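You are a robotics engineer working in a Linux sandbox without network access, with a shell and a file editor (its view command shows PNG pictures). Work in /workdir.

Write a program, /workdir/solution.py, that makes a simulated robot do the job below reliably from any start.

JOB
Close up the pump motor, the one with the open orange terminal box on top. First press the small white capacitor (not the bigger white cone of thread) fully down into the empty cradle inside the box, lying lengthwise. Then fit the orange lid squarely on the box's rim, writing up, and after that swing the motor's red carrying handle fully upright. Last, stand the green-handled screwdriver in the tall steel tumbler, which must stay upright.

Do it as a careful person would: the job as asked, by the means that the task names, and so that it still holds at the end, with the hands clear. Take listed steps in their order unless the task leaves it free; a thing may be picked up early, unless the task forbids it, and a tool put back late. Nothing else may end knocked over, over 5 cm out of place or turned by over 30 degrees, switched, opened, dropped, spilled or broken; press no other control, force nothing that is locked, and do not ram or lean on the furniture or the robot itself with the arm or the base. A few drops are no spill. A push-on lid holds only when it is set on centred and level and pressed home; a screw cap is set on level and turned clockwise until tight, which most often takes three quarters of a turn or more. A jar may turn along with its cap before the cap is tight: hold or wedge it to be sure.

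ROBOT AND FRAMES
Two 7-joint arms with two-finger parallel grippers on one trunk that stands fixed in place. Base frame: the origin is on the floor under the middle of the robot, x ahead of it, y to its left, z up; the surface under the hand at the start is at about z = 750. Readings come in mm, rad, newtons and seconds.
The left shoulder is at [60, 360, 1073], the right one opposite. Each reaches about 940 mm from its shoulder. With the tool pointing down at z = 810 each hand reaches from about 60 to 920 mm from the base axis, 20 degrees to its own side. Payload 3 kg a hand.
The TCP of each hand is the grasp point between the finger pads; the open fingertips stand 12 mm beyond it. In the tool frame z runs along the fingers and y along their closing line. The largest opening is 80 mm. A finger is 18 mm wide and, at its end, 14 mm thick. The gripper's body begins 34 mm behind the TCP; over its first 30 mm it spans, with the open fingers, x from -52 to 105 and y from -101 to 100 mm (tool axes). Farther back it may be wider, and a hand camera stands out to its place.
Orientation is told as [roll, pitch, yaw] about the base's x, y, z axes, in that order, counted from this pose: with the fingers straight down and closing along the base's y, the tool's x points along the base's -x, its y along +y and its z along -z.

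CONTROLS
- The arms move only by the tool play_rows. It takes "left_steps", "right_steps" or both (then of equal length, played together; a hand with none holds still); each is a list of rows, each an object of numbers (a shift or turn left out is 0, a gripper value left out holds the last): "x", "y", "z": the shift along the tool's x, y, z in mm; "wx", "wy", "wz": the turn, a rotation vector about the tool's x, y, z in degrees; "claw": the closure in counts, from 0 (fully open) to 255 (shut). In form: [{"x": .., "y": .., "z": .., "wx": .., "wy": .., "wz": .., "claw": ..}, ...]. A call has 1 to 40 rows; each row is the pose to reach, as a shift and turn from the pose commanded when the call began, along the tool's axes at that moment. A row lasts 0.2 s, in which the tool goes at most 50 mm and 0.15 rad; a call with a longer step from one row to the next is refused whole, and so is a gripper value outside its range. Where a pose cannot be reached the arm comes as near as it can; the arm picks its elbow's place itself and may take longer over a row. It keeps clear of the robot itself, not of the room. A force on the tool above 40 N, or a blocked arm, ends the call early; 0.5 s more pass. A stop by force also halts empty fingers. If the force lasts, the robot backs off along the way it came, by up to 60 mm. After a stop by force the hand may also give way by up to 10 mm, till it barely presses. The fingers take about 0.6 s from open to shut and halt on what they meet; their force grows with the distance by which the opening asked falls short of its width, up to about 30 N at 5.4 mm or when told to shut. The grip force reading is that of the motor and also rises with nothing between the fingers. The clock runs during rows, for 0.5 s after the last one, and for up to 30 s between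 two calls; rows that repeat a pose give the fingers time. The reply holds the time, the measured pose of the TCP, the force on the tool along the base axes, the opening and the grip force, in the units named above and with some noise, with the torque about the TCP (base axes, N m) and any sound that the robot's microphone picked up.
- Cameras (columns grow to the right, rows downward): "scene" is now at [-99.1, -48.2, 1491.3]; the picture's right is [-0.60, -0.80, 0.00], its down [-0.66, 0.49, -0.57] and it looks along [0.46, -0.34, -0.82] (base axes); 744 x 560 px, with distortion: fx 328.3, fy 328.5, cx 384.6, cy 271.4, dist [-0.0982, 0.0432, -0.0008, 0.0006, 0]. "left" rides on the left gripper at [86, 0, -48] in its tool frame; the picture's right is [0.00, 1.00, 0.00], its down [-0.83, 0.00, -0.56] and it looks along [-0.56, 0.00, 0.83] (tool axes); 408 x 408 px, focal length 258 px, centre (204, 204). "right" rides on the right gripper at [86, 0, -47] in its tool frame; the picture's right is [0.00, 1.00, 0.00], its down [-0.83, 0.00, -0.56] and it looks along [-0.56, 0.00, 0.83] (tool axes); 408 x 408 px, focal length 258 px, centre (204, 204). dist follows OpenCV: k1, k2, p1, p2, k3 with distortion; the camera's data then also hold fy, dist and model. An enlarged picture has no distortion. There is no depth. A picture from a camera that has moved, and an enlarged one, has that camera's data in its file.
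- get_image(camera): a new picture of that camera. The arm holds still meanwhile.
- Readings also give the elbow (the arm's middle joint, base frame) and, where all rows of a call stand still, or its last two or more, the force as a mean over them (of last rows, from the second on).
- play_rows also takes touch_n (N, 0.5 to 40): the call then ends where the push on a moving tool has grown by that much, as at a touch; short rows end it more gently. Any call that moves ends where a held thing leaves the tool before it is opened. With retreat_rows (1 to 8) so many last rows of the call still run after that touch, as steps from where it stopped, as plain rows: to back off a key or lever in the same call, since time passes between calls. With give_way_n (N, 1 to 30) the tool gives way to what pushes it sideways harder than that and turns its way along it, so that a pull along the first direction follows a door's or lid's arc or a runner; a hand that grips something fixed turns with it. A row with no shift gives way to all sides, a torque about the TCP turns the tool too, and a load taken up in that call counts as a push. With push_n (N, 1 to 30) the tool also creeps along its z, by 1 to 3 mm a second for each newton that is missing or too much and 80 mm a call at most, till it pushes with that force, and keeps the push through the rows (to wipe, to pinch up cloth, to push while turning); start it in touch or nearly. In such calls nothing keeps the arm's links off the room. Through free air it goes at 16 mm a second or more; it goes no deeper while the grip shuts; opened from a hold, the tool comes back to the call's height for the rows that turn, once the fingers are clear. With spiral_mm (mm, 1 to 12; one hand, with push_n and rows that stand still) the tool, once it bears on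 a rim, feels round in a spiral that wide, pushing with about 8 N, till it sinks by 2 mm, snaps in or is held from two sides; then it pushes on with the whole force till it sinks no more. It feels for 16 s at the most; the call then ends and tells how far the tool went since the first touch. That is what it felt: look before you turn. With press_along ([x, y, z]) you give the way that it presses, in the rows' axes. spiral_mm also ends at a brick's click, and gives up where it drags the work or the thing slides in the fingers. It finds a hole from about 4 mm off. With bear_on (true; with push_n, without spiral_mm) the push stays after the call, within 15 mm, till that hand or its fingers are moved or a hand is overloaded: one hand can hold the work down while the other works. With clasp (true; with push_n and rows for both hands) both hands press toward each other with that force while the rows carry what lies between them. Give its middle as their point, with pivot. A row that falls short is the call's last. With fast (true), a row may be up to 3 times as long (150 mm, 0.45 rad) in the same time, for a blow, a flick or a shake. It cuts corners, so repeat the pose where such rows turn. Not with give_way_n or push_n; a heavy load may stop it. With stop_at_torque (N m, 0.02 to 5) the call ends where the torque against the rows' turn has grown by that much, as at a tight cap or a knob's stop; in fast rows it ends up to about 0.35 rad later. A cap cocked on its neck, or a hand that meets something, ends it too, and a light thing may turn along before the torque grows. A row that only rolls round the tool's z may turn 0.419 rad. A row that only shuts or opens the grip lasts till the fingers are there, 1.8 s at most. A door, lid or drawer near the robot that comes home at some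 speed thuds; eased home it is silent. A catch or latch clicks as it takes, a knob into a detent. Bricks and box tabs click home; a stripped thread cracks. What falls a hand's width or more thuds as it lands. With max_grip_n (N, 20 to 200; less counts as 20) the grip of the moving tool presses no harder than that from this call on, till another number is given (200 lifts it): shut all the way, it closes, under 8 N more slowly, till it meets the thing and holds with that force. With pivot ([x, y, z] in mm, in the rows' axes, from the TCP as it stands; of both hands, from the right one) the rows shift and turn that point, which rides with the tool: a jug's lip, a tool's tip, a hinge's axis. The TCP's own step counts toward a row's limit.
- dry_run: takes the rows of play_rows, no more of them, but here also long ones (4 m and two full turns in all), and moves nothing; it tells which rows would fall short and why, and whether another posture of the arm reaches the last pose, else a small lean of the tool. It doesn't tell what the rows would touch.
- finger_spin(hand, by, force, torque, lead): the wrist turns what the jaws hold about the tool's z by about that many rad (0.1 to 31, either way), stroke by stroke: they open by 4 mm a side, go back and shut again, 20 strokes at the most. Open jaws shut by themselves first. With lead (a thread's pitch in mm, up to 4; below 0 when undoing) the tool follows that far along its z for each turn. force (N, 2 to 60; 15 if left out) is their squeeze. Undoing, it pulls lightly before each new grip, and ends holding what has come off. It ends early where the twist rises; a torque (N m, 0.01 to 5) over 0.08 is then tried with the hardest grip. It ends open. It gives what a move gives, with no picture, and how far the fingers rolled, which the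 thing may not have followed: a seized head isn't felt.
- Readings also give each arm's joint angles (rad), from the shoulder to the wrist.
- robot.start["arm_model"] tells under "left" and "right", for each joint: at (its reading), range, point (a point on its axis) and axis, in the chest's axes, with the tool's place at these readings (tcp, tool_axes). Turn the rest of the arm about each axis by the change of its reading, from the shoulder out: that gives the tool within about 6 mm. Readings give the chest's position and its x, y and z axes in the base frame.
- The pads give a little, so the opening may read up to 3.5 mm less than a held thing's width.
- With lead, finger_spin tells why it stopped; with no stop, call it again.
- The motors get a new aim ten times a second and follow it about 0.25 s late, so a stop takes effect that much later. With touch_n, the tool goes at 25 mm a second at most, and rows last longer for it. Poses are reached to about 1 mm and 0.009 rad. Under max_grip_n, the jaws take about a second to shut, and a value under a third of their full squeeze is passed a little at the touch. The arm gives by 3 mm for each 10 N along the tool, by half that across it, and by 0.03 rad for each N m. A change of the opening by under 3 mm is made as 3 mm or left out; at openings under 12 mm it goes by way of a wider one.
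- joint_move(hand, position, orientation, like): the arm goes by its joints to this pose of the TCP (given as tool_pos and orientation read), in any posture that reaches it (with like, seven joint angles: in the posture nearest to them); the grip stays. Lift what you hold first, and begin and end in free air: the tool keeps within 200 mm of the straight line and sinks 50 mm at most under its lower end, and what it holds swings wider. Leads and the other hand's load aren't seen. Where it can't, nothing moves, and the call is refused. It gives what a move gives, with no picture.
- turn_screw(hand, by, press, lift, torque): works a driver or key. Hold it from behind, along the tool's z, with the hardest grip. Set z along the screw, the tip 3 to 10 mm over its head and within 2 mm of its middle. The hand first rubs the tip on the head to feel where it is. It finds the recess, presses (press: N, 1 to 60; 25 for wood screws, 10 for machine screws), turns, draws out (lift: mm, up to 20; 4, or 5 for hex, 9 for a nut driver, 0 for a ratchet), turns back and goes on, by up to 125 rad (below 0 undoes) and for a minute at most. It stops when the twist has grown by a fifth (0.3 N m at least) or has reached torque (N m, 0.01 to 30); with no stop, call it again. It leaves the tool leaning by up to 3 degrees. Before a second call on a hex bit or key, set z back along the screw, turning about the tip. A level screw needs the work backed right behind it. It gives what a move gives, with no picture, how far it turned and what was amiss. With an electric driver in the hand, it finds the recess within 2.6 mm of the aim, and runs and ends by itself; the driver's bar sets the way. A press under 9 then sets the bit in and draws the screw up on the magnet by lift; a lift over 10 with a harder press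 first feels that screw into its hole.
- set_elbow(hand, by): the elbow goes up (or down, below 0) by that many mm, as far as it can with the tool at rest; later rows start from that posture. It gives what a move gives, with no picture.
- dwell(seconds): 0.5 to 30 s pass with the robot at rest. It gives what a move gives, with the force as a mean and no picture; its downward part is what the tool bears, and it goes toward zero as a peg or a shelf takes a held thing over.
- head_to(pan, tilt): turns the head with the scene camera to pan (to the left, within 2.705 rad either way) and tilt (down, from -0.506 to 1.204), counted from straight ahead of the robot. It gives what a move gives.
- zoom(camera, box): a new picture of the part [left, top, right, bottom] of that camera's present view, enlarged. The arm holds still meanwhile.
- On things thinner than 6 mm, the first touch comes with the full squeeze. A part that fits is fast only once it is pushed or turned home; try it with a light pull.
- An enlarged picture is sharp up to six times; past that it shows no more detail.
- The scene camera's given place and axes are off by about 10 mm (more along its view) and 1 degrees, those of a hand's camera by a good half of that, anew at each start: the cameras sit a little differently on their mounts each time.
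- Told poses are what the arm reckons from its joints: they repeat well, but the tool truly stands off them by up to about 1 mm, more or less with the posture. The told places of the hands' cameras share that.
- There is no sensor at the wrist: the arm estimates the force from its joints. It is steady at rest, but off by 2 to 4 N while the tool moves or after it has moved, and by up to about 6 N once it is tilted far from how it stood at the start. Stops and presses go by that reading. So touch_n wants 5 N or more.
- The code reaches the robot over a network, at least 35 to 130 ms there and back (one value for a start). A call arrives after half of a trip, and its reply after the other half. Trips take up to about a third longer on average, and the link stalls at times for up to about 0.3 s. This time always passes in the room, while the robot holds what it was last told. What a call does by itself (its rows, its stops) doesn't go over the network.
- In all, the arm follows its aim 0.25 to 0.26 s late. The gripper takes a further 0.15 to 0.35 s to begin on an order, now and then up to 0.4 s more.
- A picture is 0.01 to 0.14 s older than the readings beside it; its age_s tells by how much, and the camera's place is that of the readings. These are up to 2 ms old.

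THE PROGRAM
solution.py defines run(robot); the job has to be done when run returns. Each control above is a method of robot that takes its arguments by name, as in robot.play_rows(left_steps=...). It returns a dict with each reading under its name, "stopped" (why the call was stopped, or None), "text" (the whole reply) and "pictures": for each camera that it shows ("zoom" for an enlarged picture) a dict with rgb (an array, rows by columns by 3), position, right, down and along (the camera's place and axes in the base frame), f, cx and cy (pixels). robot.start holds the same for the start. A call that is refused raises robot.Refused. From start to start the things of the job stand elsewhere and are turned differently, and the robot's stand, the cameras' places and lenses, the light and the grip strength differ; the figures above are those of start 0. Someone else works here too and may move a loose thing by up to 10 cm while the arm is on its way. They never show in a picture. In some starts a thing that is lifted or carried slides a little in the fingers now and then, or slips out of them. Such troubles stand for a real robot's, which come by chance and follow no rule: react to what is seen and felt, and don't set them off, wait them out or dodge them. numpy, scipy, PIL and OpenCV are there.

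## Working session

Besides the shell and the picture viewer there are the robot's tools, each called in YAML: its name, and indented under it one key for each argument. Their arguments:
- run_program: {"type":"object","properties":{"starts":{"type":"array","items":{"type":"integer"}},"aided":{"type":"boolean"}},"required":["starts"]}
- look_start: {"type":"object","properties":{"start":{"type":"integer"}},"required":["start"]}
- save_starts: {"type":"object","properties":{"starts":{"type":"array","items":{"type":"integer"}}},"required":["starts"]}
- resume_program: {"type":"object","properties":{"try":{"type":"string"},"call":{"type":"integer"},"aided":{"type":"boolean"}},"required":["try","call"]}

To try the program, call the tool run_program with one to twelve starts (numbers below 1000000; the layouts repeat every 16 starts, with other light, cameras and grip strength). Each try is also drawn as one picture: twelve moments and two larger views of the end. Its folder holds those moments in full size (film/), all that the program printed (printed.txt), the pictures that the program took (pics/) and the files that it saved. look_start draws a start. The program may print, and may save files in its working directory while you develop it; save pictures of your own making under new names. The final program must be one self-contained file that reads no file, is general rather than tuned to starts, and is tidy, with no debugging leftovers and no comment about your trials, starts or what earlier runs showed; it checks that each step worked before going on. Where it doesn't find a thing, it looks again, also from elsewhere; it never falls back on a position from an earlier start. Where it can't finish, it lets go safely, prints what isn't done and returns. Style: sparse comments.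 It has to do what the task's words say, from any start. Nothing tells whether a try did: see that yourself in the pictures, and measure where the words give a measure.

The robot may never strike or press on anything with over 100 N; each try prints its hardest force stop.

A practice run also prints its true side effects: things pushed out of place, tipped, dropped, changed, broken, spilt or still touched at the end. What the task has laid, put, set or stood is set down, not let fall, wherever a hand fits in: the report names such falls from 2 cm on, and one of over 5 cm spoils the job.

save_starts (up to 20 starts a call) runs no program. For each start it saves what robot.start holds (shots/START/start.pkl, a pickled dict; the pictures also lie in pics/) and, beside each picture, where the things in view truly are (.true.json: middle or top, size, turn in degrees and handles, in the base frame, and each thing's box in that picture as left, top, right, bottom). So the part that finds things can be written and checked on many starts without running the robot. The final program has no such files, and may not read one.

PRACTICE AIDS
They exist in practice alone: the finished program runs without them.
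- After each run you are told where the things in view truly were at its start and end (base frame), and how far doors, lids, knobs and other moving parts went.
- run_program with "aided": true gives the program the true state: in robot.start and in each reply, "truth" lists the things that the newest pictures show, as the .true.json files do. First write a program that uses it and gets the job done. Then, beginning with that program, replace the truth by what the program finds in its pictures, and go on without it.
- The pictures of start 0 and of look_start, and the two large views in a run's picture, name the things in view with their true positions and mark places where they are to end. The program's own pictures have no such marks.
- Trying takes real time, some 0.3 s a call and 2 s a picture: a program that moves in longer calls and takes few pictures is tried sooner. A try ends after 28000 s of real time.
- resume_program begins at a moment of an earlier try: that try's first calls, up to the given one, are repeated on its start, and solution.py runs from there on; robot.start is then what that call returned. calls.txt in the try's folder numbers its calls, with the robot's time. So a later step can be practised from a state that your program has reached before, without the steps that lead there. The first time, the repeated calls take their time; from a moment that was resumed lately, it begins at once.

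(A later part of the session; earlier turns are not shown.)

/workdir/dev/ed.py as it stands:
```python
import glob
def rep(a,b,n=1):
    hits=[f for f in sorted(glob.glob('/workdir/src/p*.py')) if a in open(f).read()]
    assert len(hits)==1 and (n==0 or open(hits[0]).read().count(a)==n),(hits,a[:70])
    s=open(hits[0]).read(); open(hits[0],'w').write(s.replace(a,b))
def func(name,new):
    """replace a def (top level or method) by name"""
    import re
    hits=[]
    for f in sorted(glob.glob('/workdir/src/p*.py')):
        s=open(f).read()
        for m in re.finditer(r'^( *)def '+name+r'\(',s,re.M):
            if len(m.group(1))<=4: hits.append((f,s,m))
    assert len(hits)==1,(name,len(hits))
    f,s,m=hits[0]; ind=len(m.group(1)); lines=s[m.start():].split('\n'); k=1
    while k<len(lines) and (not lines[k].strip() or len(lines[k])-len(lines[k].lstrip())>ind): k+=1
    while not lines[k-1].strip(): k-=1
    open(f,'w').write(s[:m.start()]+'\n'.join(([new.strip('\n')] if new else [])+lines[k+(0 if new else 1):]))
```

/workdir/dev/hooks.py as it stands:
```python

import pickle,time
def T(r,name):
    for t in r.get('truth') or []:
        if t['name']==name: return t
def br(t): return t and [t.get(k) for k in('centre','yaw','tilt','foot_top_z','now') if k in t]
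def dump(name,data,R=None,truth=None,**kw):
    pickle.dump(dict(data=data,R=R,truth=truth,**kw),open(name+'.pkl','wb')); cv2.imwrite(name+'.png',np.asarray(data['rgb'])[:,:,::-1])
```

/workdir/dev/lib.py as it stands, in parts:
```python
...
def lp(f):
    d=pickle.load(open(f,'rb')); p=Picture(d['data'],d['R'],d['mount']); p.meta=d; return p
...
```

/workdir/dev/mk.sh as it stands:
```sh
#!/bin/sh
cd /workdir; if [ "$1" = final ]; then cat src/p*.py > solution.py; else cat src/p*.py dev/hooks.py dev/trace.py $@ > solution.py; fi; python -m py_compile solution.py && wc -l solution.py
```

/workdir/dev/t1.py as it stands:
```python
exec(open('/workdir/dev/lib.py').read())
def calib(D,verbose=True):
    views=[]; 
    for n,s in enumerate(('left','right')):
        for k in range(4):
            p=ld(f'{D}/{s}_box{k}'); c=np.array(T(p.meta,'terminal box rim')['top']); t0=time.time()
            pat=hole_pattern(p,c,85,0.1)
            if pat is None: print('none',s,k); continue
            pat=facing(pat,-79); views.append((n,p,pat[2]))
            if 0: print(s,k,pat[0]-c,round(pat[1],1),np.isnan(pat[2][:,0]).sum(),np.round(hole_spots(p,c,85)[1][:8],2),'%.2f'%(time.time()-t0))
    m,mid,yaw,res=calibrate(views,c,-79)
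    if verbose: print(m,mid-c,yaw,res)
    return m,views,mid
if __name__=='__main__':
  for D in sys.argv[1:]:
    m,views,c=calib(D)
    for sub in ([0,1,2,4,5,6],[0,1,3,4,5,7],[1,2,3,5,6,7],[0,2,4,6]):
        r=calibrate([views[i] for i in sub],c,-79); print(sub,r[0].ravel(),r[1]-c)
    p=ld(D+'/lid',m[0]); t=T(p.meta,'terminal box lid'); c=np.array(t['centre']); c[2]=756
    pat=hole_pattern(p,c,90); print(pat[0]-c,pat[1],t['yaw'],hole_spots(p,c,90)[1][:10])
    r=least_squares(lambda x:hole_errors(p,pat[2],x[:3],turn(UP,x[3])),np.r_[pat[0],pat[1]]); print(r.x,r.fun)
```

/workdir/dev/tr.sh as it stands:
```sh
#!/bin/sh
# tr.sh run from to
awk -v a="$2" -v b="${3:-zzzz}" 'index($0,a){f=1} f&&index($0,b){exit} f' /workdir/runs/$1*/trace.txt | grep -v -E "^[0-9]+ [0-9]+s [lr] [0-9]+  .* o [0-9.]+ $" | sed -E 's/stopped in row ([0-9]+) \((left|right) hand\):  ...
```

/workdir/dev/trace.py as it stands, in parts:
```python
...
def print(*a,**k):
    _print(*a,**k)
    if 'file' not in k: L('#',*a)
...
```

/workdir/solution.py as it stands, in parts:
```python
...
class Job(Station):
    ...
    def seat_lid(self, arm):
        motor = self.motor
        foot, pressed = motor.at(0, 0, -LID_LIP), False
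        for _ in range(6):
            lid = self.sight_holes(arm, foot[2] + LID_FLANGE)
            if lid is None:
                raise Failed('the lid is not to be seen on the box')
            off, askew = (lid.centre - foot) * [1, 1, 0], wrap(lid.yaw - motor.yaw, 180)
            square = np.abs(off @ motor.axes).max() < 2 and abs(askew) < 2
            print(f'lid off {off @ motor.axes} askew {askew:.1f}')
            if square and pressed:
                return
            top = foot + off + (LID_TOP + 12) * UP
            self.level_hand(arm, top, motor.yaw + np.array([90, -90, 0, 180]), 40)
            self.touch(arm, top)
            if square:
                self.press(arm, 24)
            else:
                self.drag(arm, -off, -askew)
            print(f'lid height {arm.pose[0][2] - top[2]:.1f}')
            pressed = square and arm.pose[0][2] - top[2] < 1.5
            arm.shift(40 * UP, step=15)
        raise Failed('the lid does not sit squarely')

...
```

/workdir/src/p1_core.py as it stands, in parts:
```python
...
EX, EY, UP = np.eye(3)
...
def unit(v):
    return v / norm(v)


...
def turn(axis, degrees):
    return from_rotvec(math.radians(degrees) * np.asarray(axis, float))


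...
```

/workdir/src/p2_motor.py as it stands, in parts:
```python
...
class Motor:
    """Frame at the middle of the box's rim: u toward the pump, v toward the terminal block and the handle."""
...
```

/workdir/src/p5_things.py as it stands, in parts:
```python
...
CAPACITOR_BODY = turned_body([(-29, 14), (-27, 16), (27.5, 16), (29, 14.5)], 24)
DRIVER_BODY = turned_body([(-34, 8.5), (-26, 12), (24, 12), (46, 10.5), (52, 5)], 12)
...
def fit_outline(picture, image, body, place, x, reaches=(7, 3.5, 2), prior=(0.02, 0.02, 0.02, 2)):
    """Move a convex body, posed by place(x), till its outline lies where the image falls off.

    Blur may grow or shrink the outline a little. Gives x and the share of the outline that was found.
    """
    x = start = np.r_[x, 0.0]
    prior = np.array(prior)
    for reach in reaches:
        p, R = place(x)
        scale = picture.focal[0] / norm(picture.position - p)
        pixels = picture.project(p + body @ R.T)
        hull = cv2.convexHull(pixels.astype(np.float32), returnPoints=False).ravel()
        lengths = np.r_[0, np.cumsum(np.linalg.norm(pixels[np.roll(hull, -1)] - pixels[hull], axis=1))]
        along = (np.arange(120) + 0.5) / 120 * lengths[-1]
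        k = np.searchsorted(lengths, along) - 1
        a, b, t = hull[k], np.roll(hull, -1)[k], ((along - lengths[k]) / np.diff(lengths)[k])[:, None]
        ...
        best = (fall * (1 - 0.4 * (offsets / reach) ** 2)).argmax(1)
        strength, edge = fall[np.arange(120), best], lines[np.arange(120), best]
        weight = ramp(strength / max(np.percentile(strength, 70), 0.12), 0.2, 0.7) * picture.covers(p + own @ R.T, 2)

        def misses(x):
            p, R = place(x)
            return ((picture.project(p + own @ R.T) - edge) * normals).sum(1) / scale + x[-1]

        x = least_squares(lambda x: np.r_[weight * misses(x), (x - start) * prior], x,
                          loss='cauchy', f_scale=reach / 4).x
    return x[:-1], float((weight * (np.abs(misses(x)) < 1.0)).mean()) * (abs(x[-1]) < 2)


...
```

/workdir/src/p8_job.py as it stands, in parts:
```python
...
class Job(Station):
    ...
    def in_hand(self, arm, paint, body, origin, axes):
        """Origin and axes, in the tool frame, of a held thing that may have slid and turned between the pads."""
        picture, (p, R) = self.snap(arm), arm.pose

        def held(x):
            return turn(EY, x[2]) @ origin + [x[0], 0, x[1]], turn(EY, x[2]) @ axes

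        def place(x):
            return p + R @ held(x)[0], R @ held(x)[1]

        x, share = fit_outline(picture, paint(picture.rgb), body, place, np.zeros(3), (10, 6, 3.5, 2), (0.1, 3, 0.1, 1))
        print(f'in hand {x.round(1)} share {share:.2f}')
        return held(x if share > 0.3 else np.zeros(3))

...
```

```bash
cd /workdir/dev; cat > e.py <<'EOF'
from ed import *
rep('''        x = least_squares(lambda x: np.r_[weight * misses(x), (x - start) * prior], x,
                          loss='cauchy', f_scale=reach / 4).x
''','''        for _ in range(6):
            miss = misses(x)
            J = np.array([misses(x + step) - miss for step in np.eye(len(x)) / 100]) * 100
            weighted = J * weight ** 2 / (1 + (4 * miss / reach) ** 2)
            x = x - np.linalg.solve(weighted @ J.T + np.diag(stiffness), weighted @ miss + stiffness * (x - start))
''')
rep('''    prior = np.array(prior)
''','''    stiffness = np.square(prior)
''')
EOF
python e.py; cat t7.py; ls ../runs/01[45]*/*in_hand*; grep -h -B2 -A1 "in hand" ../runs/01[45]*/trace.txt | cut -c1-220
```

```text
exec(open('/workdir/dev/lib.py').read())
from t1 import calib
def err(t,tr,key='centre',off=0):
    if t is None: return None
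    c=np.array(tr[key],float).ravel()[:3]; return np.round(t.centre+off*heading(t.yaw)-c,1)[:2],round(wrap(t.yaw-tr.get('yaw',0)),1)
for D in ('runs/013_start11','runs/013_start1'):
    m,_,_=calib(D,False); n=1 if '11' in D else 0
    for f in('cap_far','cap_near'):
        p=ld(f'{D}/{f}',m[0]); t=T(p.meta,'new capacitor'); c=np.array(t['centre']); t0=time.time()
        r=see_capacitor(p,c,120); sp=capacitor_spots(p,c,120); rgb=p.sample(patch(r, np.arange(-26, 27), np.arange(-11, 12), 11))
        print(f,err(r,t,off=3),[(round(s,2),round(fit_lying(p,paleness(p.rgb),CAPACITOR_BODY,g)[1],2)) for s,g in sp[:3]],[round(blade_evidence(p,Thing(r.centre,r.yaw+k),rgb),3) for k in(0,180)],round(time.time()-t0,2))
    p=ld(f'{D}/lid',m[0]); t=T(p.meta,'terminal box lid'); c=np.array(t['centre']); r=see_lid(p,c,100); o=fit_lying(p,redness(p.rgb),LID_BODY,r); print('lid',err(r,t),err(o[0],t),o[1],[round(s,2) for s,g in lid_spots(p,c,100)])
    t=T(ld(f'{D}/sd').meta,'green screwdriver'); c=np.array(t['handles'][0])
    for f in('sd','st0','st1'):
        p=ld(f'{D}/{f}',m[n]); r=see_driver(p,c,120); g=greenness(p.rgb); print(f,err(r,t,'handles'),[(round(x[1],2),round(neck_evidence(p,g,x[0]),2)) for x in [fit_lying(p,g,DRIVER_BODY,Thing(r.centre+k/10*heading(r.yaw),r.yaw+k)) for k in(0,180)]])
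    for f in('tum0','tum1','tum2'):
        p=ld(f'{D}/{f}',m[1]); t=T(p.meta,'steel tumbler'); c=np.array(t['centre']); print(f,[(round(s,2),err(g,t)[0]) for s,g in tumbler_spots(p,c,130)[:3]])
    p=ld(f'{D}/left_box0',m[0]); print(see_box(p,np.array(T(p.meta,'terminal box rim')['top']),100)[:2])
../runs/015_start1/p056_in_hand.pkl
../runs/015_start11/p063_in_hand.pkl
../runs/015_start2/p071_in_hand.pkl
../runs/015_start2/p187_in_hand.pkl
../runs/015_start8/p069_in_hand.pkl
< sight_box ([529.8, 120.7, 902.6], -79.4) cpu 0.2
55 100s l 7  [515.7, 119.2, 943.0] F [-1.0, -0.5, -0.2] o 63.7  cap [513.0, 119.0, 938.0, -80.0, 1] inhand [2.7, 0.3, 5.0]
# in hand [-2.5  2.3 -3.1] share 0.00
57 101s l 1  [516.3, 119.2, 925.5] F [-0.6, 0.0, -0.3] o 63.7  cap [513.0, 119.0, 920.0, -80.0, 1] inhand [3.3, 0.4, 5.5]
--
< sight_box ([579.9, -129.5, 901.9], -79.2) cpu 0.2
62 122s l 10  [566.0, -131.6, 942.3] F [-1.4, -1.5, -0.3] o 63.7  cap [565.0, -132.0, 938.0, -79.0, 0] inhand [1.1, -0.2, 4.3]
# in hand [-7.2  5.  -0.9] share 0.00
64 123s l 1  [565.9, -131.9, 925.1] F [-0.1, -1.9, -1.6] o 63.7  cap [565.0, -132.0, 921.0, -79.0, 0] inhand [0.9, 0.1, 4.1]
--
< sight_box ([527.5, 20.0, 902.8], -79.3) cpu 0.2
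70 135s l 7  [513.5, 17.5, 942.4] F [2.4, 0.7, 0.0] o 63.5  cap [514.0, 18.0, 937.0, -79.0, 1] inhand [-0.6, 0.4, 5.4]
# in hand [-4.3  3.2 -0.8] share 0.00
72 136s l 1  [513.5, 17.6, 925.5] F [1.6, -0.4, 0.7] o 63.5  cap [514.0, 18.0, 920.0, -79.0, 1] inhand [-0.6, 0.3, 5.5]
--
186 328s l 4  [507.6, -282.3, 1048.9] F [1.0, -1.8, 1.2] o 22.4  sd [513.0, -287.0, 985.0, -149.0, 90] inhand [-58.5, -0.0, 26.6]
187 get_image sd [513.0, -287.0, 985.0, -151.0, 90]
# in hand [ 28.2 -23.2   1.1] share 0.00
188 336s l 33 {'touch_n': 6} [527.3, -299.9, 899.4] F [1.4, -2.8, 0.8] o 22.0 stopped in row 33 (left hand): the force on the tool changed sd [520.0, -293.0, 835.0, 139.0, 75] inhand [-59.9, -0.4, 25.7]
--
< sight_box ([528.5, -80.2, 902.2], -79.4) cpu 0.2
68 140s l 8  [514.3, -82.8, 942.6] F [-1.6, 0.4, -2.3] o 63.7  cap [513.0, -83.0, 938.0, -79.0, 0] inhand [1.3, 0.0, 4.6]
# in hand [-7.   4.7 -0.7] share 0.00
70 141s l 1  [513.9, -82.5, 925.2] F [-2.2, -1.1, -0.4] o 63.7  cap [513.0, -83.0, 920.0, -79.0, 0] inhand [1.0, -0.3, 5.2]
```

```bash
cd /workdir; cat > dev/t8.py <<'EOF'
exec(open('/workdir/dev/lib.py').read())
def fit(p,paint,body,origin,axes,prior,reaches=(10,6,3.5,2),x0=np.zeros(3)):
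    P,R=p.meta['pose'],p.meta['R']
    def held(x): return turn(EY,x[2])@origin+[x[0],0,x[1]], turn(EY,x[2])@axes
    def place(x): return P+R@held(x)[0],R@held(x)[1]
    x,share=fit_outline(p,paint(p.rgb),body,place,x0,reaches,prior)
    return x,share,place(x)
for f in sorted(glob.glob('/workdir/runs/*/*in_hand*.pkl')):
    p=lp(f); P,R=p.meta['pose'],p.meta['R']; mo=Motor(*p.meta['motor']); n=int(f.split('/p')[-1][:3])
    if n<120:
        t=T(p.meta,'new capacitor'); body=R.T@(-5*UP-3*mo.u); true=R.T@(np.array(t['centre'])-3*mo.u-P)-body
        print(f[14:30],'cap true',true.round(1))
        for prior in((0.1,3,0.1,1),(0.1,10,0.1,1),(0.1,0.1,0.1,1e3),(0.1,1,0.1,30),(0.1,10,0.1,10)):
            x,s,_=fit(p,paleness,CAPACITOR_BODY,body,R.T@mo.axes,prior); print('   ',prior,x.round(1),round(s,2))
    else:
        t=T(p.meta,'green screwdriver'); h=np.array(t['handles'][0]); c=np.array(t['centre']); a=unit(c-h)
        o=R.T@(h-P); al=R.T@a; print(f[14:30],'sd true',o.round(1),al.round(2),'tip',(o+136*al).round(1))
        ax=np.c_[al,EY,np.cross(al,EY)]
        for d,ang in(((0,0,0),0),((5,0,0),8),((-5,0,2),-8),((8,0,-2),-15),((0,0,0),15)):
            for prior in((0.1,10,0.1,1),(0.1,1,0.1,10),(0.1,0.1,0.1,1e3)):
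                x,s,(q,Q)=fit(p,greenness,DRIVER_BODY,turn(EY,ang)@(o*[1,0,1])+d,turn(EY,ang)@ax,prior); print('   ',d,ang,prior,'tip err',(R.T@(q+136*Q[:,0]-h-136*a)).round(1),round(s,2))
EOF
python dev/t8.py
```

```text
015_start1/p056_ cap true [2.7 0.3 0. ]
    (0.1, 3, 0.1, 1) [ 0.3 -0.2 -2.6] 0.66
    (0.1, 10, 0.1, 1) [-0. -0. -2.] 0.66
    (0.1, 0.1, 0.1, 1000.0) [ 2.6 -1.5 -5.5] 0.67
    (0.1, 1, 0.1, 30) [ 1.9 -1.5  1.4] 0.67
    (0.1, 10, 0.1, 10) [-0.3 -0.1 17.6] 0.44
015_start11/p063 cap true [ 1.1 -0.2 -0.7]
    (0.1, 3, 0.1, 1) [-0.6  0.  -2.1] 0.74
    (0.1, 10, 0.1, 1) [-0.6  0.  -2. ] 0.74
    (0.1, 0.1, 0.1, 1000.0) [  2.3  -1.9 -10.7] 0.77
    (0.1, 1, 0.1, 30) [-1.2 -0.9 11.9] 0.64
    (0.1, 10, 0.1, 10) [  0.   -0.  -11.7] 0.41
015_start2/p071_ cap true [-0.6  0.4  0.4]
    (0.1, 3, 0.1, 1) [-1.2  0.   7.2] 0.71
    (0.1, 10, 0.1, 1) [-0.5  0.  -0.9] 0.71
    (0.1, 0.1, 0.1, 1000.0) [-0.5 -0.5  8.5] 0.71
    (0.1, 1, 0.1, 30) [-0.5 -0.4  6. ] 0.71
    (0.1, 10, 0.1, 10) [-0.7 -0.   1.3] 0.68
015_start2/p187_ sd true [-9.1  0.1 10.5] [-0.95 -0.    0.31] tip [-138.4   -0.3   52.6]
    (0, 0, 0) 0 (0.1, 10, 0.1, 1) tip err [-2.6 -0.1 -3.2] 0.51
    (0, 0, 0) 0 (0.1, 1, 0.1, 10) tip err [-2.2 -0.1  1. ] 0.27
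    (0, 0, 0) 0 (0.1, 0.1, 0.1, 1000.0) tip err [ 8.1 -0.1  1.3] 0.51
    (5, 0, 0) 8 (0.1, 10, 0.1, 1) tip err [-3.6 -0.1 -2.6] 0.52
    (5, 0, 0) 8 (0.1, 1, 0.1, 10) tip err [-3.6 -0.1  1.1] 0.34
    (5, 0, 0) 8 (0.1, 0.1, 0.1, 1000.0) tip err [ 8.3 -0.1  1.3] 0.51
    (-5, 0, 2) -8 (0.1, 10, 0.1, 1) tip err [-6.  -0.1 -1.5] 0.51
    (-5, 0, 2) -8 (0.1, 1, 0.1, 10) tip err [-7.  -0.1  1.1] 0.4
    (-5, 0, 2) -8 (0.1, 0.1, 0.1, 1000.0) tip err [ 7.8 -0.1  1.1] 0.52
    (8, 0, -2) -15 (0.1, 10, 0.1, 1) tip err [ 2.5 -0.1 -6.4] 0.0
    (8, 0, -2) -15 (0.1, 1, 0.1, 10) tip err [ 6.4 -0.1  1.1] 0.5
    (8, 0, -2) -15 (0.1, 0.1, 0.1, 1000.0) tip err [ 3.2 -0.1  1.2] 0.41
    (0, 0, 0) 15 (0.1, 10, 0.1, 1) tip err [ 0.1 -0.1  8.1] 0.44
    (0, 0, 0) 15 (0.1, 1, 0.1, 10) tip err [-2.1 -0.1  1.2] 0.28
    (0, 0, 0) 15 (0.1, 0.1, 0.1, 1000.0) tip err [-9.6 -0.1  1.5] 0.43
015_start8/p069_ cap true [ 1.3  0.  -0.4]
    (0.1, 3, 0.1, 1) [-1.   0.   6.8] 0.66
    (0.1, 10, 0.1, 1) [-1.   0.   1.7] 0.77
    (0.1, 0.1, 0.1, 1000.0) [ 0.4 -1.4  2.2] 0.76
    (0.1, 1, 0.1, 30) [  1.8  -0.8 -17.9] 0.66
    (0.1, 10, 0.1, 10) [  0.3  -0.  -16.1] 0.54
```

```bash
cd /workdir; sed -i 's/(0.1, 3, 0.1, 1))/(0.1, 10, 0.1, 1))/' src/p8_job.py; dev/mk.sh
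```

```text
1629 solution.py
```

run_program:
  starts: [1,8,11,3,7,2]
  aided: true

```text
start 1: the program ran to its end; ended at 297 s after 174 calls; force stops 0; side effects: none; picture: runs/016_start1/film.png
truly, at the start (base frame, mm): new capacitor middle [616.0, 421.0, 766.0], turned -144.0 degrees; capacitor cradle top [515.0, 118.0, 869.0], turned -79.0 degrees; terminal box lid middle [510.0, 307.0, 763.0], turned -33.0 degrees; terminal box rim top [529.0, 121.0, 902.0], turned -79.0 degrees; carrying handle middle [586.0, 132.0, 862.0], turned to -110.0 degrees (shut -110.0, open 0.0); green screwdriver middle [850.0, 61.0, 760.0], turned -90.0 degrees; steel tumbler middle [486.0, -243.0, 808.0], turned 105.0 degrees; lid screw middle [524.0, -62.0, 753.0], turned -68.0 degrees; thick cotton string middle [499.0, -92.0, 752.0]; lid screw middle [500.0, -55.0, 753.0], turned 2.0 degrees; thin wire offcut middle [584.0, -170.0, 757.0]; thin wire offcut middle [575.0, -171.0, 755.0]; long tie bolt middle [564.0, -168.0, 753.0], turned -126.0 degrees; white thread middle [466.0, -104.0, 751.0]; white thread cone middle [678.0, -97.0, 777.0], turned -69.0 degrees; teal wire middle [650.0, -88.0, 761.0]
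truly, at the end (base frame, mm): capacitor cradle top [515.0, 118.0, 869.0], turned -79.0 degrees; terminal box lid middle [529.0, 120.0, 912.0], turned -79.0 degrees; terminal box rim top [529.0, 121.0, 902.0], turned -79.0 degrees; carrying handle middle [530.0, 121.0, 945.0], turned to -0.8 degrees (shut -110.0, open 0.0); green screwdriver middle [492.0, -254.0, 833.0], turned 107.0 degrees; steel tumbler middle [486.0, -245.0, 808.0], turned 105.0 degrees; brass impeller middle [485.0, 502.0, 757.0], turned -90.0 degrees
truly, parts that move: carrying handle turns from -110 (shut) to 0 (open) degrees: -110 at the start, -110 to 0 on the way, -0.8 at the end; motor fan turns from 0 (shut) to 360 (open) degrees: 0 at the start, 0 to 0 on the way, -0 at the end; pliers handle turns from 0 (shut) to 30 (open) degrees: -0 at the start, -0 to -0 on the way, -0 at the end
in hand [-0.6 -0.   1.6] share 0.70
capacitor u -1.8 v 1.8 askew -1.2
height -0.1
capacitor u -2.0 v 1.5 askew -1.0
fit_lid: it slipped out of the fingers
lid off [-2.   0.4  0. ] askew -0.4
lid height 1.4 -0.2
lid off [0.7 0.3 0. ] askew -0.1
handle angle 108.0
handle angle 0.0
in hand [-1.6 -0.   4.1] share 0.72
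stand True [-0.09821843 -0.58028372  2.37934919]
calls 174 time 297

start 8: the program ran to its end; ended at 411 s after 222 calls; force stops 0; side effects: none; picture: runs/016_start8/film.png
truly, at the start (base frame, mm): new capacitor middle [700.0, 68.0, 766.0], turned -90.0 degrees; capacitor cradle top [515.0, -82.0, 869.0], turned -79.0 degrees; terminal box lid middle [502.0, 69.0, 763.0], turned -176.0 degrees; terminal box rim top [529.0, -79.0, 902.0], turned -79.0 degrees; carrying handle middle [586.0, -68.0, 862.0], turned to -110.0 degrees (shut -110.0, open 0.0); green screwdriver middle [850.0, -139.0, 760.0], turned -90.0 degrees; steel tumbler middle [486.0, -416.0, 807.0], turned -84.0 degrees; motor fan middle [516.0, -10.0, 812.0], turned to 0.0 degrees (shut 0.0, open 360.0); black motor cable middle [595.0, -44.0, 809.0]; white thread cone middle [678.0, -297.0, 777.0], turned -69.0 degrees; casing bolt middle [496.0, 211.0, 753.0], turned 124.0 degrees; 13 mm steel nut middle [480.0, 195.0, 753.0], turned -90.0 degrees; rusty casing bolt middle [514.0, 223.0, 753.0], turned 90.0 degrees; thin wire offcut middle [584.0, -370.0, 757.0]; pump motor middle [533.0, -98.0, 826.0], turned -79.0 degrees; thin wire offcut middle [575.0, -371.0, 755.0]
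truly, at the end (base frame, mm): capacitor cradle top [515.0, -82.0, 869.0], turned -79.0 degrees; terminal box lid middle [529.0, -80.0, 912.0], turned -79.0 degrees; terminal box rim top [529.0, -79.0, 902.0], turned -79.0 degrees; carrying handle middle [529.0, -79.0, 945.0], turned to -0.0 degrees (shut -110.0, open 0.0); green screwdriver middle [494.0, -419.0, 832.0], turned 166.0 degrees; steel tumbler middle [486.0, -416.0, 807.0], turned -84.0 degrees; white thread middle [466.0, -303.0, 751.0]; long tie bolt middle [564.0, -368.0, 753.0], turned -126.0 degrees; thick cotton string middle [499.0, -292.0, 752.0]; thin wire offcut middle [575.0, -371.0, 755.0]; combination spanner middle [578.0, -404.0, 754.0], turned -107.0 degrees; thin wire offcut middle [584.0, -370.0, 757.0]; lid screw middle [500.0, -255.0, 753.0], turned 2.0 degrees; lid screw middle [524.0, -262.0, 753.0], turned -68.0 degrees; rusty 12 mm nut middle [606.0, -359.0, 753.0], turned -21.0 degrees; combination spanner middle [623.0, -417.0, 754.0], turned -98.0 degrees
truly, parts that move: carrying handle turns from -110 (shut) to 0 (open) degrees: -110 at the start, -110 to 0 on the way, -0 at the end; motor fan turns from 0 (shut) to 360 (open) degrees: 0 at the start, 0 to 0 on the way, -0 at the end; pliers handle turns from 0 (shut) to 30 (open) degrees: -0 at the start, -0 to -0 on the way, -0 at the end; cooler motor shaft turns from 0 (shut) to 360 (open) degrees: -0 at the start, -0 to -0 on the way, 0 at the end
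rake [825.11882735 -56.94081263 772.80796554] [825.1 -56.6 772.6] False
in hand [ 0.5 -0.   6.5] share 0.74
capacitor u -2.6 v 0.0 askew 0.0
height -0.0
capacitor u -2.2 v -0.3 askew -0.2
lid off [-0.   0.2  0. ] askew -0.3
lid height 0.2 0.2
lid off [0.7 0.5 0. ] askew -0.0
handle angle 107.0
handle angle 0.0
stand_driver: something is in the way of the hand
stand_driver: something is in the way of the hand
in hand [ 2.1 -0.   2.1] share 0.70
stand True [-0.05935972 -0.42447485 -3.66253309]
stand_driver: no camera can be brought there
stand_driver: no camera can be brought there
stand_driver: no camera can be brought there
stand_driver: no camera can be brought there
Not done: the screwdriver
<lambda>: the right arm finds no way
<lambda>: the right arm finds no way
calls 222 time 411

start 11: the program ran to its end; ended at 463 s after 235 calls; force stops 0; side effects: none; picture: runs/016_start11/film.png
truly, at the start (base frame, mm): new capacitor middle [750.0, 18.0, 766.0], turned -90.0 degrees; capacitor cradle top [565.0, -132.0, 869.0], turned -79.0 degrees; terminal box lid middle [545.0, 28.0, 763.0], turned 14.0 degrees; terminal box rim top [579.0, -129.0, 902.0], turned -79.0 degrees; carrying handle middle [636.0, -118.0, 862.0], turned to -110.0 degrees (shut -110.0, open 0.0); green screwdriver middle [900.0, -189.0, 760.0], turned -90.0 degrees; steel tumbler middle [535.0, -405.0, 807.0], turned 10.0 degrees; pump motor middle [583.0, -147.0, 826.0], turned -79.0 degrees; lid screw middle [550.0, -305.0, 753.0], turned 2.0 degrees; lid screw middle [574.0, -312.0, 753.0], turned -68.0 degrees; thick cotton string middle [549.0, -342.0, 752.0]; white thread middle [517.0, -353.0, 751.0]; pliers handle middle [652.0, -271.0, 756.0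], turned to -0.0 degrees (shut 0.0, open 30.0); red pliers middle [672.0, -287.0, 756.0], turned -151.0 degrees; long tie bolt middle [614.0, -418.0, 753.0], turned -126.0 degrees; thin wire offcut middle [634.0, -420.0, 757.0]
truly, at the end (base frame, mm): new capacitor middle [564.0, -129.0, 886.0], turned -79.0 degrees; capacitor cradle top [565.0, -132.0, 869.0], turned -79.0 degrees; terminal box lid middle [579.0, -130.0, 912.0], turned 101.0 degrees; terminal box rim top [579.0, -129.0, 902.0], turned -79.0 degrees; carrying handle middle [579.0, -129.0, 945.0], turned to -0.4 degrees (shut -110.0, open 0.0); green screwdriver middle [545.0, -406.0, 832.0], turned -169.0 degrees; steel tumbler middle [535.0, -405.0, 807.0], turned 10.0 degrees
truly, parts that move: carrying handle turns from -110 (shut) to 0 (open) degrees: -110 at the start, -110 to 0 on the way, -0.4 at the end; pliers handle turns from 0 (shut) to 30 (open) degrees: -0 at the start, -0 to -0 on the way, -0 at the end; motor fan turns from 0 (shut) to 360 (open) degrees: 0 at the start, 0 to 0 on the way, -0 at the end; cooler motor shaft turns from 0 (shut) to 360 (open) degrees: -0 at the start, -0 to -0 on the way, 0 at the end
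rake [ 876.89915553 -147.04646848  776.23233831] [ 877.2 -147.1  776.5] True
rake [ 858.75432675 -123.97194593  774.92038651] [ 858.1 -124.1  776. ] False
in hand [-0.5  0.   2.1] share 0.76
capacitor u -3.3 v -1.0 askew -0.3
height 3.7
capacitor u -4.7 v -0.7 askew -0.3
height 3.5
capacitor u -6.3 v -0.6 askew -0.3
height -0.6
capacitor u -6.2 v -0.4 askew -0.2
lid off [-0.1  0.5  0. ] askew -1.0
lid height -0.3 -0.3
lid off [0.6 0.2 0. ] askew -0.1
handle angle 105.0
handle angle 0.0
in hand [1.9 0.  0.3] share 0.87
stand True [ 0.08503347  0.20594559 -4.55246226]
calls 235 time 463

start 3: the program ran to its end; ended at 169 s after 83 calls; force stops 0; side effects: none; picture: runs/016_start3/film.png
truly, at the start (base frame, mm): new capacitor middle [568.0, 174.0, 766.0], turned 21.0 degrees; capacitor cradle top [465.0, -132.0, 869.0], turned -79.0 degrees; terminal box lid middle [482.0, 22.0, 763.0], turned 3.0 degrees; terminal box rim top [479.0, -129.0, 902.0], turned -79.0 degrees; carrying handle middle [536.0, -118.0, 862.0], turned to -110.0 degrees (shut -110.0, open 0.0); green screwdriver middle [800.0, -189.0, 760.0], turned -90.0 degrees; steel tumbler middle [461.0, -436.0, 807.0], turned -90.0 degrees; pump motor middle [483.0, -148.0, 826.0], turned -79.0 degrees; lid screw middle [474.0, -312.0, 753.0], turned -68.0 degrees; white thread cone middle [628.0, -347.0, 777.0], turned -69.0 degrees; pliers handle middle [552.0, -271.0, 756.0], turned to -0.0 degrees (shut 0.0, open 30.0); lid screw middle [450.0, -305.0, 753.0], turned 2.0 degrees; red pliers middle [572.0, -287.0, 756.0], turned -151.0 degrees; teal wire middle [597.0, -304.0, 760.0]; teal wire middle [600.0, -338.0, 761.0]; thick cotton string middle [449.0, -342.0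, 752.0]
truly, at the end (base frame, mm): new capacitor middle [568.0, 174.0, 766.0], turned 21.0 degrees; capacitor cradle top [465.0, -132.0, 869.0], turned -79.0 degrees; terminal box lid middle [482.0, 22.0, 763.0], turned 3.0 degrees; terminal box rim top [479.0, -129.0, 902.0], turned -79.0 degrees; carrying handle middle [536.0, -118.0, 862.0], turned to -110.0 degrees (shut -110.0, open 0.0); green screwdriver middle [800.0, -189.0, 760.0], turned -90.0 degrees; steel tumbler middle [461.0, -436.0, 807.0], turned -90.0 degrees; 14 mm wrench socket middle [499.0, -643.0, 764.0], turned 129.0 degrees; yellow screwdriver middle [538.0, -710.0, 762.0], turned 3.0 degrees; steel gear middle [513.0, -603.0, 760.0], turned -90.0 degrees; round tin middle [525.0, -622.0, 766.0], turned -90.0 degrees; 17 mm wrench socket middle [543.0, -646.0, 766.0], turned 37.0 degrees; 12 mm wrench socket middle [559.0, -610.0, 769.0], turned -90.0 degrees
truly, parts that move: carrying handle turns from -110 (shut) to 0 (open) degrees: -110 at the start, -110 to -110 on the way, -110 at the end; pliers handle turns from 0 (shut) to 30 (open) degrees: -0 at the start, -0 to -0 on the way, -0 at the end; motor fan turns from 0 (shut) to 360 (open) degrees: 0 at the start, 0 to 0 on the way, 0 at the end; cooler motor shaft turns from 0 (shut) to 360 (open) degrees: -0 at the start, -0 to -0 on the way, -0 at the end; tester dial turns from 0 (shut) to 110 (open) degrees: 0 at the start, 0 to 0 on the way, 0 at the end
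fit_capacitor: no camera can be brought there
fit_capacitor: no camera can be brought there
fit_capacitor: no camera can be brought there
fit_capacitor: no camera can be brought there
fit_capacitor: no camera can be brought there
fit_capacitor: no camera can be brought there
Not done: the capacitor, the lid, the handle, the screwdriver
calls 83 time 169

start 7: the program ran to its end; ended at 299 s after 161 calls; force stops 0; side effects: none; picture: runs/016_start7/film.png
truly, at the start (base frame, mm): new capacitor middle [608.0, -53.0, 766.0], turned 87.0 degrees; capacitor cradle top [465.0, -182.0, 869.0], turned -79.0 degrees; terminal box lid middle [484.0, 4.0, 763.0], turned -173.0 degrees; terminal box rim top [479.0, -179.0, 902.0], turned -79.0 degrees; carrying handle middle [536.0, -168.0, 862.0], turned to -110.0 degrees (shut -110.0, open 0.0); green screwdriver middle [800.0, -239.0, 760.0], turned -90.0 degrees; steel tumbler middle [439.0, -560.0, 808.0], turned -169.0 degrees; stepped coil former middle [663.0, 249.0, 817.0], turned -90.0 degrees; shaft seal middle [606.0, 33.0, 753.0], turned -90.0 degrees; ring spanner middle [673.0, 91.0, 754.0], turned 65.0 degrees; casing bolt middle [496.0, 152.0, 753.0], turned -34.0 degrees; insulating paper scrap middle [635.0, 188.0, 751.0], its own corners [[583.0, 207.0, 750.0], [589.0, 157.0, 750.0], [686.0, 170.0, 750.0], [680.0, 219.0, 750.0]], 100% lying open; rusty casing bolt middle [464.0, 123.0, 753.0], turned 90.0 degrees; cotton string middle [529.0, 204.0, 752.0]; motor fan middle [466.0, -110.0, 812.0], turned to 0.0 degrees (shut 0.0, open 360.0); casing bolt middle [446.0, 111.0, 753.0], turned 124.0 degrees
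truly, at the end (base frame, mm): new capacitor middle [466.0, -184.0, 886.0], turned -79.0 degrees; capacitor cradle top [465.0, -182.0, 869.0], turned -79.0 degrees; terminal box lid middle [478.0, -180.0, 912.0], turned -79.0 degrees; terminal box rim top [479.0, -179.0, 902.0], turned -79.0 degrees; carrying handle middle [480.0, -179.0, 945.0], turned to -0.6 degrees (shut -110.0, open 0.0); green screwdriver middle [446.0, -567.0, 832.0], turned 141.0 degrees; steel tumbler middle [438.0, -561.0, 808.0], turned -168.0 degrees; 14 mm wrench socket middle [499.0, -693.0, 764.0], turned 129.0 degrees; steel gear middle [513.0, -653.0, 760.0], turned -90.0 degrees; yellow screwdriver middle [538.0, -760.0, 762.0], turned 3.0 degrees; round tin middle [525.0, -672.0, 766.0], turned -90.0 degrees; 17 mm wrench socket middle [543.0, -696.0, 766.0], turned 37.0 degrees; 12 mm wrench socket middle [559.0, -660.0, 769.0], turned -90.0 degrees
truly, parts that move: carrying handle turns from -110 (shut) to 0 (open) degrees: -110 at the start, -110 to 0 on the way, -0.6 at the end; motor fan turns from 0 (shut) to 360 (open) degrees: 0 at the start, 0 to 0 on the way, -0 at the end; pliers handle turns from 0 (shut) to 30 (open) degrees: -0 at the start, -0 to -0 on the way, -0 at the end; cooler motor shaft turns from 0 (shut) to 360 (open) degrees: -0 at the start, -0 to -0 on the way, -0 at the end
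in hand [-0.8 -0.   0.7] share 0.76
capacitor u -1.4 v 0.2 askew 0.0
height 0.9
capacitor u -1.1 v 0.5 askew 0.0
lid off [ 0.5 -0.5  0. ] askew 0.1
lid height 0.7 0.6
lid off [ 0.8 -0.5  0. ] askew 0.0
handle angle 107.0
handle angle 0.0
in hand [-1.  -0.   3.8] share 0.75
stand True [-0.1162706  -0.57501484 -0.90987601]
calls 161 time 299

start 2: the program ran to its end; ended at 422 s after 208 calls; force stops 0; side effects: none; picture: runs/016_start2/film.png
truly, at the start (base frame, mm): new capacitor middle [700.0, 168.0, 766.0], turned -90.0 degrees; capacitor cradle top [515.0, 18.0, 869.0], turned -79.0 degrees; terminal box lid middle [496.0, 191.0, 763.0], turned -4.0 degrees; terminal box rim top [529.0, 21.0, 902.0], turned -79.0 degrees; carrying handle middle [586.0, 32.0, 862.0], turned to -110.0 degrees (shut -110.0, open 0.0); green screwdriver middle [850.0, -39.0, 760.0], turned -90.0 degrees; steel tumbler middle [511.0, -286.0, 807.0], turned -90.0 degrees; white thread cone middle [678.0, -197.0, 777.0], turned -69.0 degrees; teal wire middle [650.0, -188.0, 761.0]; red motor lead middle [704.0, -85.0, 776.0]; teal wire middle [647.0, -154.0, 760.0]; red pliers middle [622.0, -137.0, 756.0], turned -151.0 degrees; ceiling fan stator middle [767.0, -148.0, 765.0], turned -90.0 degrees; pliers handle middle [602.0, -121.0, 756.0], turned to -0.0 degrees (shut 0.0, open 30.0); rusty 12 mm nut middle [606.0, -259.0, 753.0], turned -21.0 degrees; 18 mm steel washer middle [626.0, -270.0, 751.0], turned -90.0 degrees
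truly, at the end (base frame, mm): capacitor cradle top [515.0, 18.0, 869.0], turned -79.0 degrees; terminal box lid middle [529.0, 20.0, 912.0], turned -79.0 degrees; terminal box rim top [529.0, 21.0, 902.0], turned -79.0 degrees; carrying handle middle [529.0, 21.0, 945.0], turned to -0.1 degrees (shut -110.0, open 0.0); green screwdriver middle [515.0, -294.0, 832.0], turned 124.0 degrees; steel tumbler middle [511.0, -286.0, 807.0], turned -90.0 degrees; yellow screwdriver middle [588.0, -560.0, 762.0], turned 3.0 degrees; ceiling fan cover middle [561.0, 572.0, 771.0], turned -90.0 degrees
truly, parts that move: carrying handle turns from -110 (shut) to 0 (open) degrees: -110 at the start, -110 to -0 on the way, -0.1 at the end; pliers handle turns from 0 (shut) to 30 (open) degrees: -0 at the start, -0 to -0 on the way, -0 at the end; motor fan turns from 0 (shut) to 360 (open) degrees: 0 at the start, 0 to 0 on the way, -0 at the end
ready_driver: the screwdriver is no longer where it was
ready_driver: the screwdriver is no longer where it was
in hand [-2.2 -0.  -2.3] share 0.87
capacitor u -1.0 v 0.0 askew 1.6
height -0.4
capacitor u -0.7 v 0.2 askew 1.5
lid off [-0.5 -0.4  0. ] askew 0.0
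lid height -1.3 -1.3
lid off [ 1.1 -0.3  0. ] askew -0.1
handle angle 111.0
handle angle 0.0
rake [825.76375877  15.05694829 775.6792578 ] [825.8  15.2 776.1] False
in hand [ 2.   0.  -0.9] share 0.58
stand True [ 0.91544922 -0.40520329 -4.62649408]
calls 208 time 422
```

```bash
cd /workdir; tail -25 runs/016_start3/trace.txt | cut -c1-170; echo; dev/tr.sh 016_start8 "> stand_driver" | cut -c1-170; tail -3 runs/016_start3/calls.txt | cut -c1-600
```

```text
> withdraw
> take_capacitor
> find capacitor
59 121s r 18  [329.9, -640.5, 1137.6] F [0.8, -0.2, 1.5] o 79.9 
63 128s r 20  [660.5, -154.7, 1046.2] F [0.4, 1.4, 0.5] o 79.9 
65 133s r 21  [725.5, -725.7, 1046.2] F [0.7, 0.2, 1.8] o 79.9 
# fit_capacitor: no camera can be brought there
> withdraw
> take_capacitor
> find capacitor
67 137s r 15  [330.1, -639.6, 1136.3] F [0.7, 0.3, -0.1] o 79.9 
71 143s r 15  [726.2, -725.7, 1046.5] F [-0.1, 0.4, 1.8] o 79.9 
73 149s r 22  [606.6, -90.2, 1046.9] F [-0.4, -0.2, 1.1] o 79.9 
# fit_capacitor: no camera can be brought there
> withdraw
> take_capacitor
> find capacitor
75 153s r 18  [329.3, -639.7, 1137.1] F [0.2, 0.8, 1.6] o 79.9 
79 159s r 15  [726.1, -725.8, 1046.3] F [0.8, 0.1, 1.5] o 79.9 
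81 164s r 22  [606.7, -90.5, 1047.0] F [0.2, 0.4, 2.0] o 79.9 
# fit_capacitor: no camera can be brought there
> withdraw
# Not done: the capacitor, the lid, the handle, the screwdriver
83 169s r 18  [329.8, -639.9, 1137.5] F [0.7, 1.1, 0.8] o 79.9 
# calls 83 time 169

> stand_driver
> take_driver
> find screwdriver
< find ([824.6,-88.3,760.5],274.1,2709) cpu 0.6
choose right cost 3.5 gap 16 slack 7 yaw -86 [ 0.14  0.01 -0.99] [822.7,-74.4,767.2] cpu 0.2
166 322s r 7 {'touch_n': 6} [822.3,-75,771.2] F [0,0.1,1.2] o 34.7 STOP7 
# stand_driver: something is in the way of the hand
> withdraw
168 326s r 9 {'touch_n': 15} [816.9,-75.8,815.2] F [0.6,-0.4,0.2] o 44.6 
> stand_driver
> take_driver
> find screwdriver
< find ([825.1,-88.4,760.5],274.4,3960) cpu 0.6
choose right cost 3.5 gap 17 slack 7 yaw -86 [ 0.14  0.01 -0.99] [823.1,-74.5,767.2] cpu 0.2
179 340s r 7 {'touch_n': 6} [822.4,-74.9,771.3] F [-0.5,-1.1,0.5] o 33.7 STOP7 
# stand_driver: something is in the way of the hand
> withdraw
181 343s r 10 {'touch_n': 15} [816.4,-76,815.2] F [-0.7,-0.9,0.5] o 43.7 
> stand_driver
> take_driver
> find screwdriver
< find ([825.2,-88.7,760.5],274.3,4016) cpu 0.7
choose right cost 3.5 gap 17 slack 7 yaw -86 [ 0.14  0.01 -0.99] [823.2,-74.8,767.2] cpu 0.2
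192 357s r 6 {'touch_n': 6} [823.1,-75.8,767.3] F [0.4,-1.2,-1.2] o 33.7 
194 366s r 40 {'touch_n': 12} [783.6,-11,895.2] F [-0.7,-0.5,-0.6] o 22.3  sd [789,-74,880,-86,8] inhand [-64.7,-0.3,6.6]
195 367s r 1 {'touch_n': 12} [782.8,-11.1,900.1] F [-0.2,-0.9,-0.9] o 22.3  sd [788,-74,885,-86,8] inhand [-64.6,-0.4,6.5]
> lower_driver
> find tumbler
196 373s r 23  [331.3,-641.4,1137.8] F [0.3,0.2,-0.5] o 22.3  sd [397,-641,1131,0,9] inhand [-65.7,0.2,6.9]
200 378s r 13  [556.1,-405.7,1047.3] F [-0.9,-0.4,-0.8] o 22.3  sd [616,-406,1020,0,21] inhand [-65.5,-0.4,6.2]
203 379s r 2  [521.9,-433.9,1047.6] F [-0.5,1.6,-0.7] o 22.3  sd [582,-434,1020,0,21] inhand [-65.8,-0.2,6.5]
205 380s r 2  [526.8,-370.9,1047.4] F [-0.1,-0.7,-0.9] o 22.3  sd [586,-371,1020,0,21] inhand [-64.9,-0.3,6.5]
< find ([484.6,-417.4,864],0,131) cpu 2.0
choose right cost 4.3 gap 14 slack 505 yaw 160 [ 0.94 -0.34  0.  ] [478.3,-415.1,969] cpu 0.4
207 387s r 27  [485.4,-408.8,1129.3] F [1.3,-4.6,0.1] o 22.3  sd [486,-384,1069,101,79] inhand [-64.9,-0.3,6.5]
208 390s r 8  [478.3,-415.4,1049.1] F [-0.6,-6.1,-0.5] o 22.3  sd [484,-417,984,90,90] inhand [-65.1,-0.2,6]
209 get_image sd [484,-417,984,94,90]
# in hand [ 2.1 -0.   2.1] share 0.70
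210 397s r 32 {'touch_n': 6} [478.2,-415.5,903.3] F [-0.5,-5,-0.1] o 22.3 STOP32 sd [484,-418,838,-178,90] inhand [-65.3,0.4,6.3]
# stand True [-0.05935972 -0.42447485 -3.66253309]
211 398s r 1  [478.2,-415.6,903.3] F [-0.4,-4.8,0.3] o 44.5  sd [502,-420,833,167,62] tum [491,-417,809,-84,5]
212 400s r 6  [447.8,-404.3,903] F [-0.1,-5.2,-1] o 44.5  sd [494,-419,832,166,67] tum [486,-416,807,-84,0]
# stand_driver: no camera can be brought there
> withdraw
214 402s r 10 {'touch_n': 15} [447.7,-404.1,903] F [-0.1,-5.2,-1.1] o 54.4 
> stand_driver
# stand_driver: no camera can be brought there
> withdraw
216 405s r 10 {'touch_n': 15} [447.7,-404.1,903] F [-0.2,-5.1,-1.1] o 64.4 
> stand_driver
# stand_driver: no camera can be brought there
> withdraw
218 407s r 9 {'touch_n': 15} [447.7,-404.1,903] F [-0.1,-5,-1.2] o 69.5 
> stand_driver
# stand_driver: no camera can be brought there
> withdraw
220 410s r 10 {'touch_n': 15} [447.7,-404.1,903] F [-0.1,-5.1,-1.2] o 74.3 
# Not done: the screwdriver
# <lambda>: the right arm finds no way
> withdraw
221 410s r 9 {'touch_n': 15} [447.7,-404.1,903] F [-0.1,-5.1,-1.1] o 74.3 
# <lambda>: the right arm finds no way
> withdraw
222 411s r 9 {'touch_n': 15} [447.7,-404.1,903] F [-0.2,-5.1,-1.1] o 74.3 
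# calls 222 time 411
81 164.4 s play_rows
82 164.5 s zoom
83 169.0 s play_rows
```

```bash
cd /workdir; sed -n '/> ready_driver/,$p' runs/016_start3/trace.txt | head -50 | cut -c1-150; dev/tr.sh 016_start2 "> ready_driver" "> take_cap"; dev/tr.sh 016_start1 "> take_lid" "> lay_lid"; ls runs/016_start3/*.pkl | sed 's/.*\///' | tr '\n' ' '
```

```text
> ready_driver
> find screwdriver
24 57s l 38  [330.3, 640.2, 1136.9] F [0.6, -1.8, -0.6] o 79.9 
28 65s r 24  [795.8, -215.7, 1046.1] F [-0.4, 0.3, 1.3] o 79.9 
31 67s r 2  [770.9, -252.4, 1046.6] F [-1.1, 1.2, 0.6] o 79.9 
33 68s r 2  [758.3, -191.3, 1045.9] F [-0.6, -0.3, 1.8] o 79.9 
< find ([800.1, -137.4, 760.5], 270.3, 3822) cpu 3.2
choose right cost 0.0 gap 16 slack 8 yaw -90 [ 0.   -0.17 -0.98] [800.1, -123.4, 764.4] cpu 0.5
> take_capacitor
> find capacitor
35 73s r 18  [329.3, -640.3, 1136.2] F [-0.3, 0.6, 2.1] o 79.9 
39 79s r 15  [725.1, -725.8, 1045.9] F [0.5, -0.2, 1.7] o 79.9 
41 85s r 22  [607.8, -90.2, 1046.6] F [-0.2, 0.3, 2.0] o 79.9 
# fit_capacitor: no camera can be brought there
> withdraw
> take_capacitor
> find capacitor
43 89s r 18  [329.4, -640.1, 1137.1] F [-0.6, 0.0, 1.8] o 79.9 
47 95s r 15  [725.1, -725.4, 1046.6] F [0.5, -0.8, 2.0] o 79.9 
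49 100s r 22  [606.7, -90.4, 1046.0] F [0.4, -0.4, 1.1] o 79.9 
# fit_capacitor: no camera can be brought there
> withdraw
> take_capacitor
> find capacitor
51 105s r 18  [329.6, -640.8, 1136.8] F [0.2, -0.4, 1.0] o 79.9 
55 111s r 15  [726.1, -725.7, 1046.2] F [0.5, -0.1, 0.7] o 79.9 
57 116s r 22  [606.5, -90.4, 1046.4] F [-0.6, 0.6, 1.6] o 79.9 
# fit_capacitor: no camera can be brought there
> withdraw
> take_capacitor
> find capacitor
59 121s r 18  [329.9, -640.5, 1137.6] F [0.8, -0.2, 1.5] o 79.9 
63 128s r 20  [660.5, -154.7, 1046.2] F [0.4, 1.4, 0.5] o 79.9 
65 133s r 21  [725.5, -725.7, 1046.2] F [0.7, 0.2, 1.8] o 79.9 
# fit_capacitor: no camera can be brought there
> withdraw
> take_capacitor
> find capacitor
67 137s r 15  [330.1, -639.6, 1136.3] F [0.7, 0.3, -0.1] o 79.9 
71 143s r 15  [726.2, -725.7, 1046.5] F [-0.1, 0.4, 1.8] o 79.9 
73 149s r 22  [606.6, -90.2, 1046.9] F [-0.4, -0.2, 1.1] o 79.9 
# fit_capacitor: no camera can be brought there
> withdraw
> take_capacitor
> find capacitor
75 153s r 18  [329.3, -639.7, 1137.1] F [0.2, 0.8, 1.6] o 79.9 
79 159s r 15  [726.1, -725.8, 1046.3] F [0.8, 0.1, 1.5] o 79.9 
81 164s r 22  [606.7, -90.5, 1047.0] F [0.2, 0.4, 2.0] o 79.9 
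# fit_capacitor: no camera can be brought there
> withdraw
> ready_driver
> find screwdriver
< find ([849.9,10.5,760.5],269.6,2069) cpu 3.2
choose None cpu 0.0
> rake_driver
choose left cost 5.0 gap 13 slack 6 yaw -71 [ 0.19 -0.38 -0.91] [826.8,-0.4,773.6] cpu 8.1
# ready_driver: the screwdriver is no longer where it was
> withdraw
40 94s l 10 {'touch_n': 15} [810.6,17,864.2] F [0.2,-2,1.6] o 80.2 
> ready_driver
> find screwdriver
< find ([850.3,12.2,760.5],269.7,3501) cpu 0.6
choose None cpu 0.0
> rake_driver
choose left cost 4.9 gap 13 slack 6 yaw -71 [ 0.19 -0.38 -0.91] [827.2,1.3,773.6] cpu 9.0
# ready_driver: the screwdriver is no longer where it was
> withdraw
50 120s l 9 {'touch_n': 15} [810.8,18.1,864.4] F [1.7,-0.2,0.6] o 80.2 
> take_lid
> find lid
< find ([510.6,305.8,750],146.6,591) cpu 1.5
choose left cost 2.6 gap 30 slack 379 yaw -33 [ 0.  0. -1.] [470.5,332.3,770.5] cpu 0.1
85 141s l 7 {'touch_n': 6} [466.9,335.2,770.3] F [-1.2,-0.6,0.2] o 68.4 
89 146s l 8  [468.7,333.5,810.2] F [-1.4,0.7,-0.7] o 55.1  lid [510,307,803,-33,0] inhand [-49.1,0.6,7.1]
p004_scene_views.pkl p005_scene_views.pkl p006_scene_views.pkl p007_scene_views.pkl p009_survey.pkl p011_box_views.pkl p013_box_views.pkl p015_box_views.pkl p019_box_views.pkl p021_box_views.pkl p023_box_views.pkl p025_scene_views.pkl p026_scene_views.pkl p027_scene_views.pkl p029_find.pkl p030_find.pkl p032_find.pkl p034_find.pkl p036_scene_views.pkl p037_scene_views.pkl p038_scene_views.pkl p040_find.pkl p042_find.pkl p044_scene_views.pkl p045_scene_views.pkl p046_scene_views.pkl p048_find.pkl p050_find.pkl p052_scene_views.pkl p053_scene_views.pkl p054_scene_views.pkl p056_find.pkl p058_find.pkl p060_scene_views.pkl p061_scene_views.pkl p062_scene_views.pkl p064_find.pkl p066_find.pkl p068_scene_views.pkl p069_scene_views.pkl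 p070_scene_views.pkl p072_find.pkl p074_find.pkl p076_scene_views.pkl p077_scene_views.pkl p078_scene_views.pkl p080_find.pkl p082_find.pkl 
```

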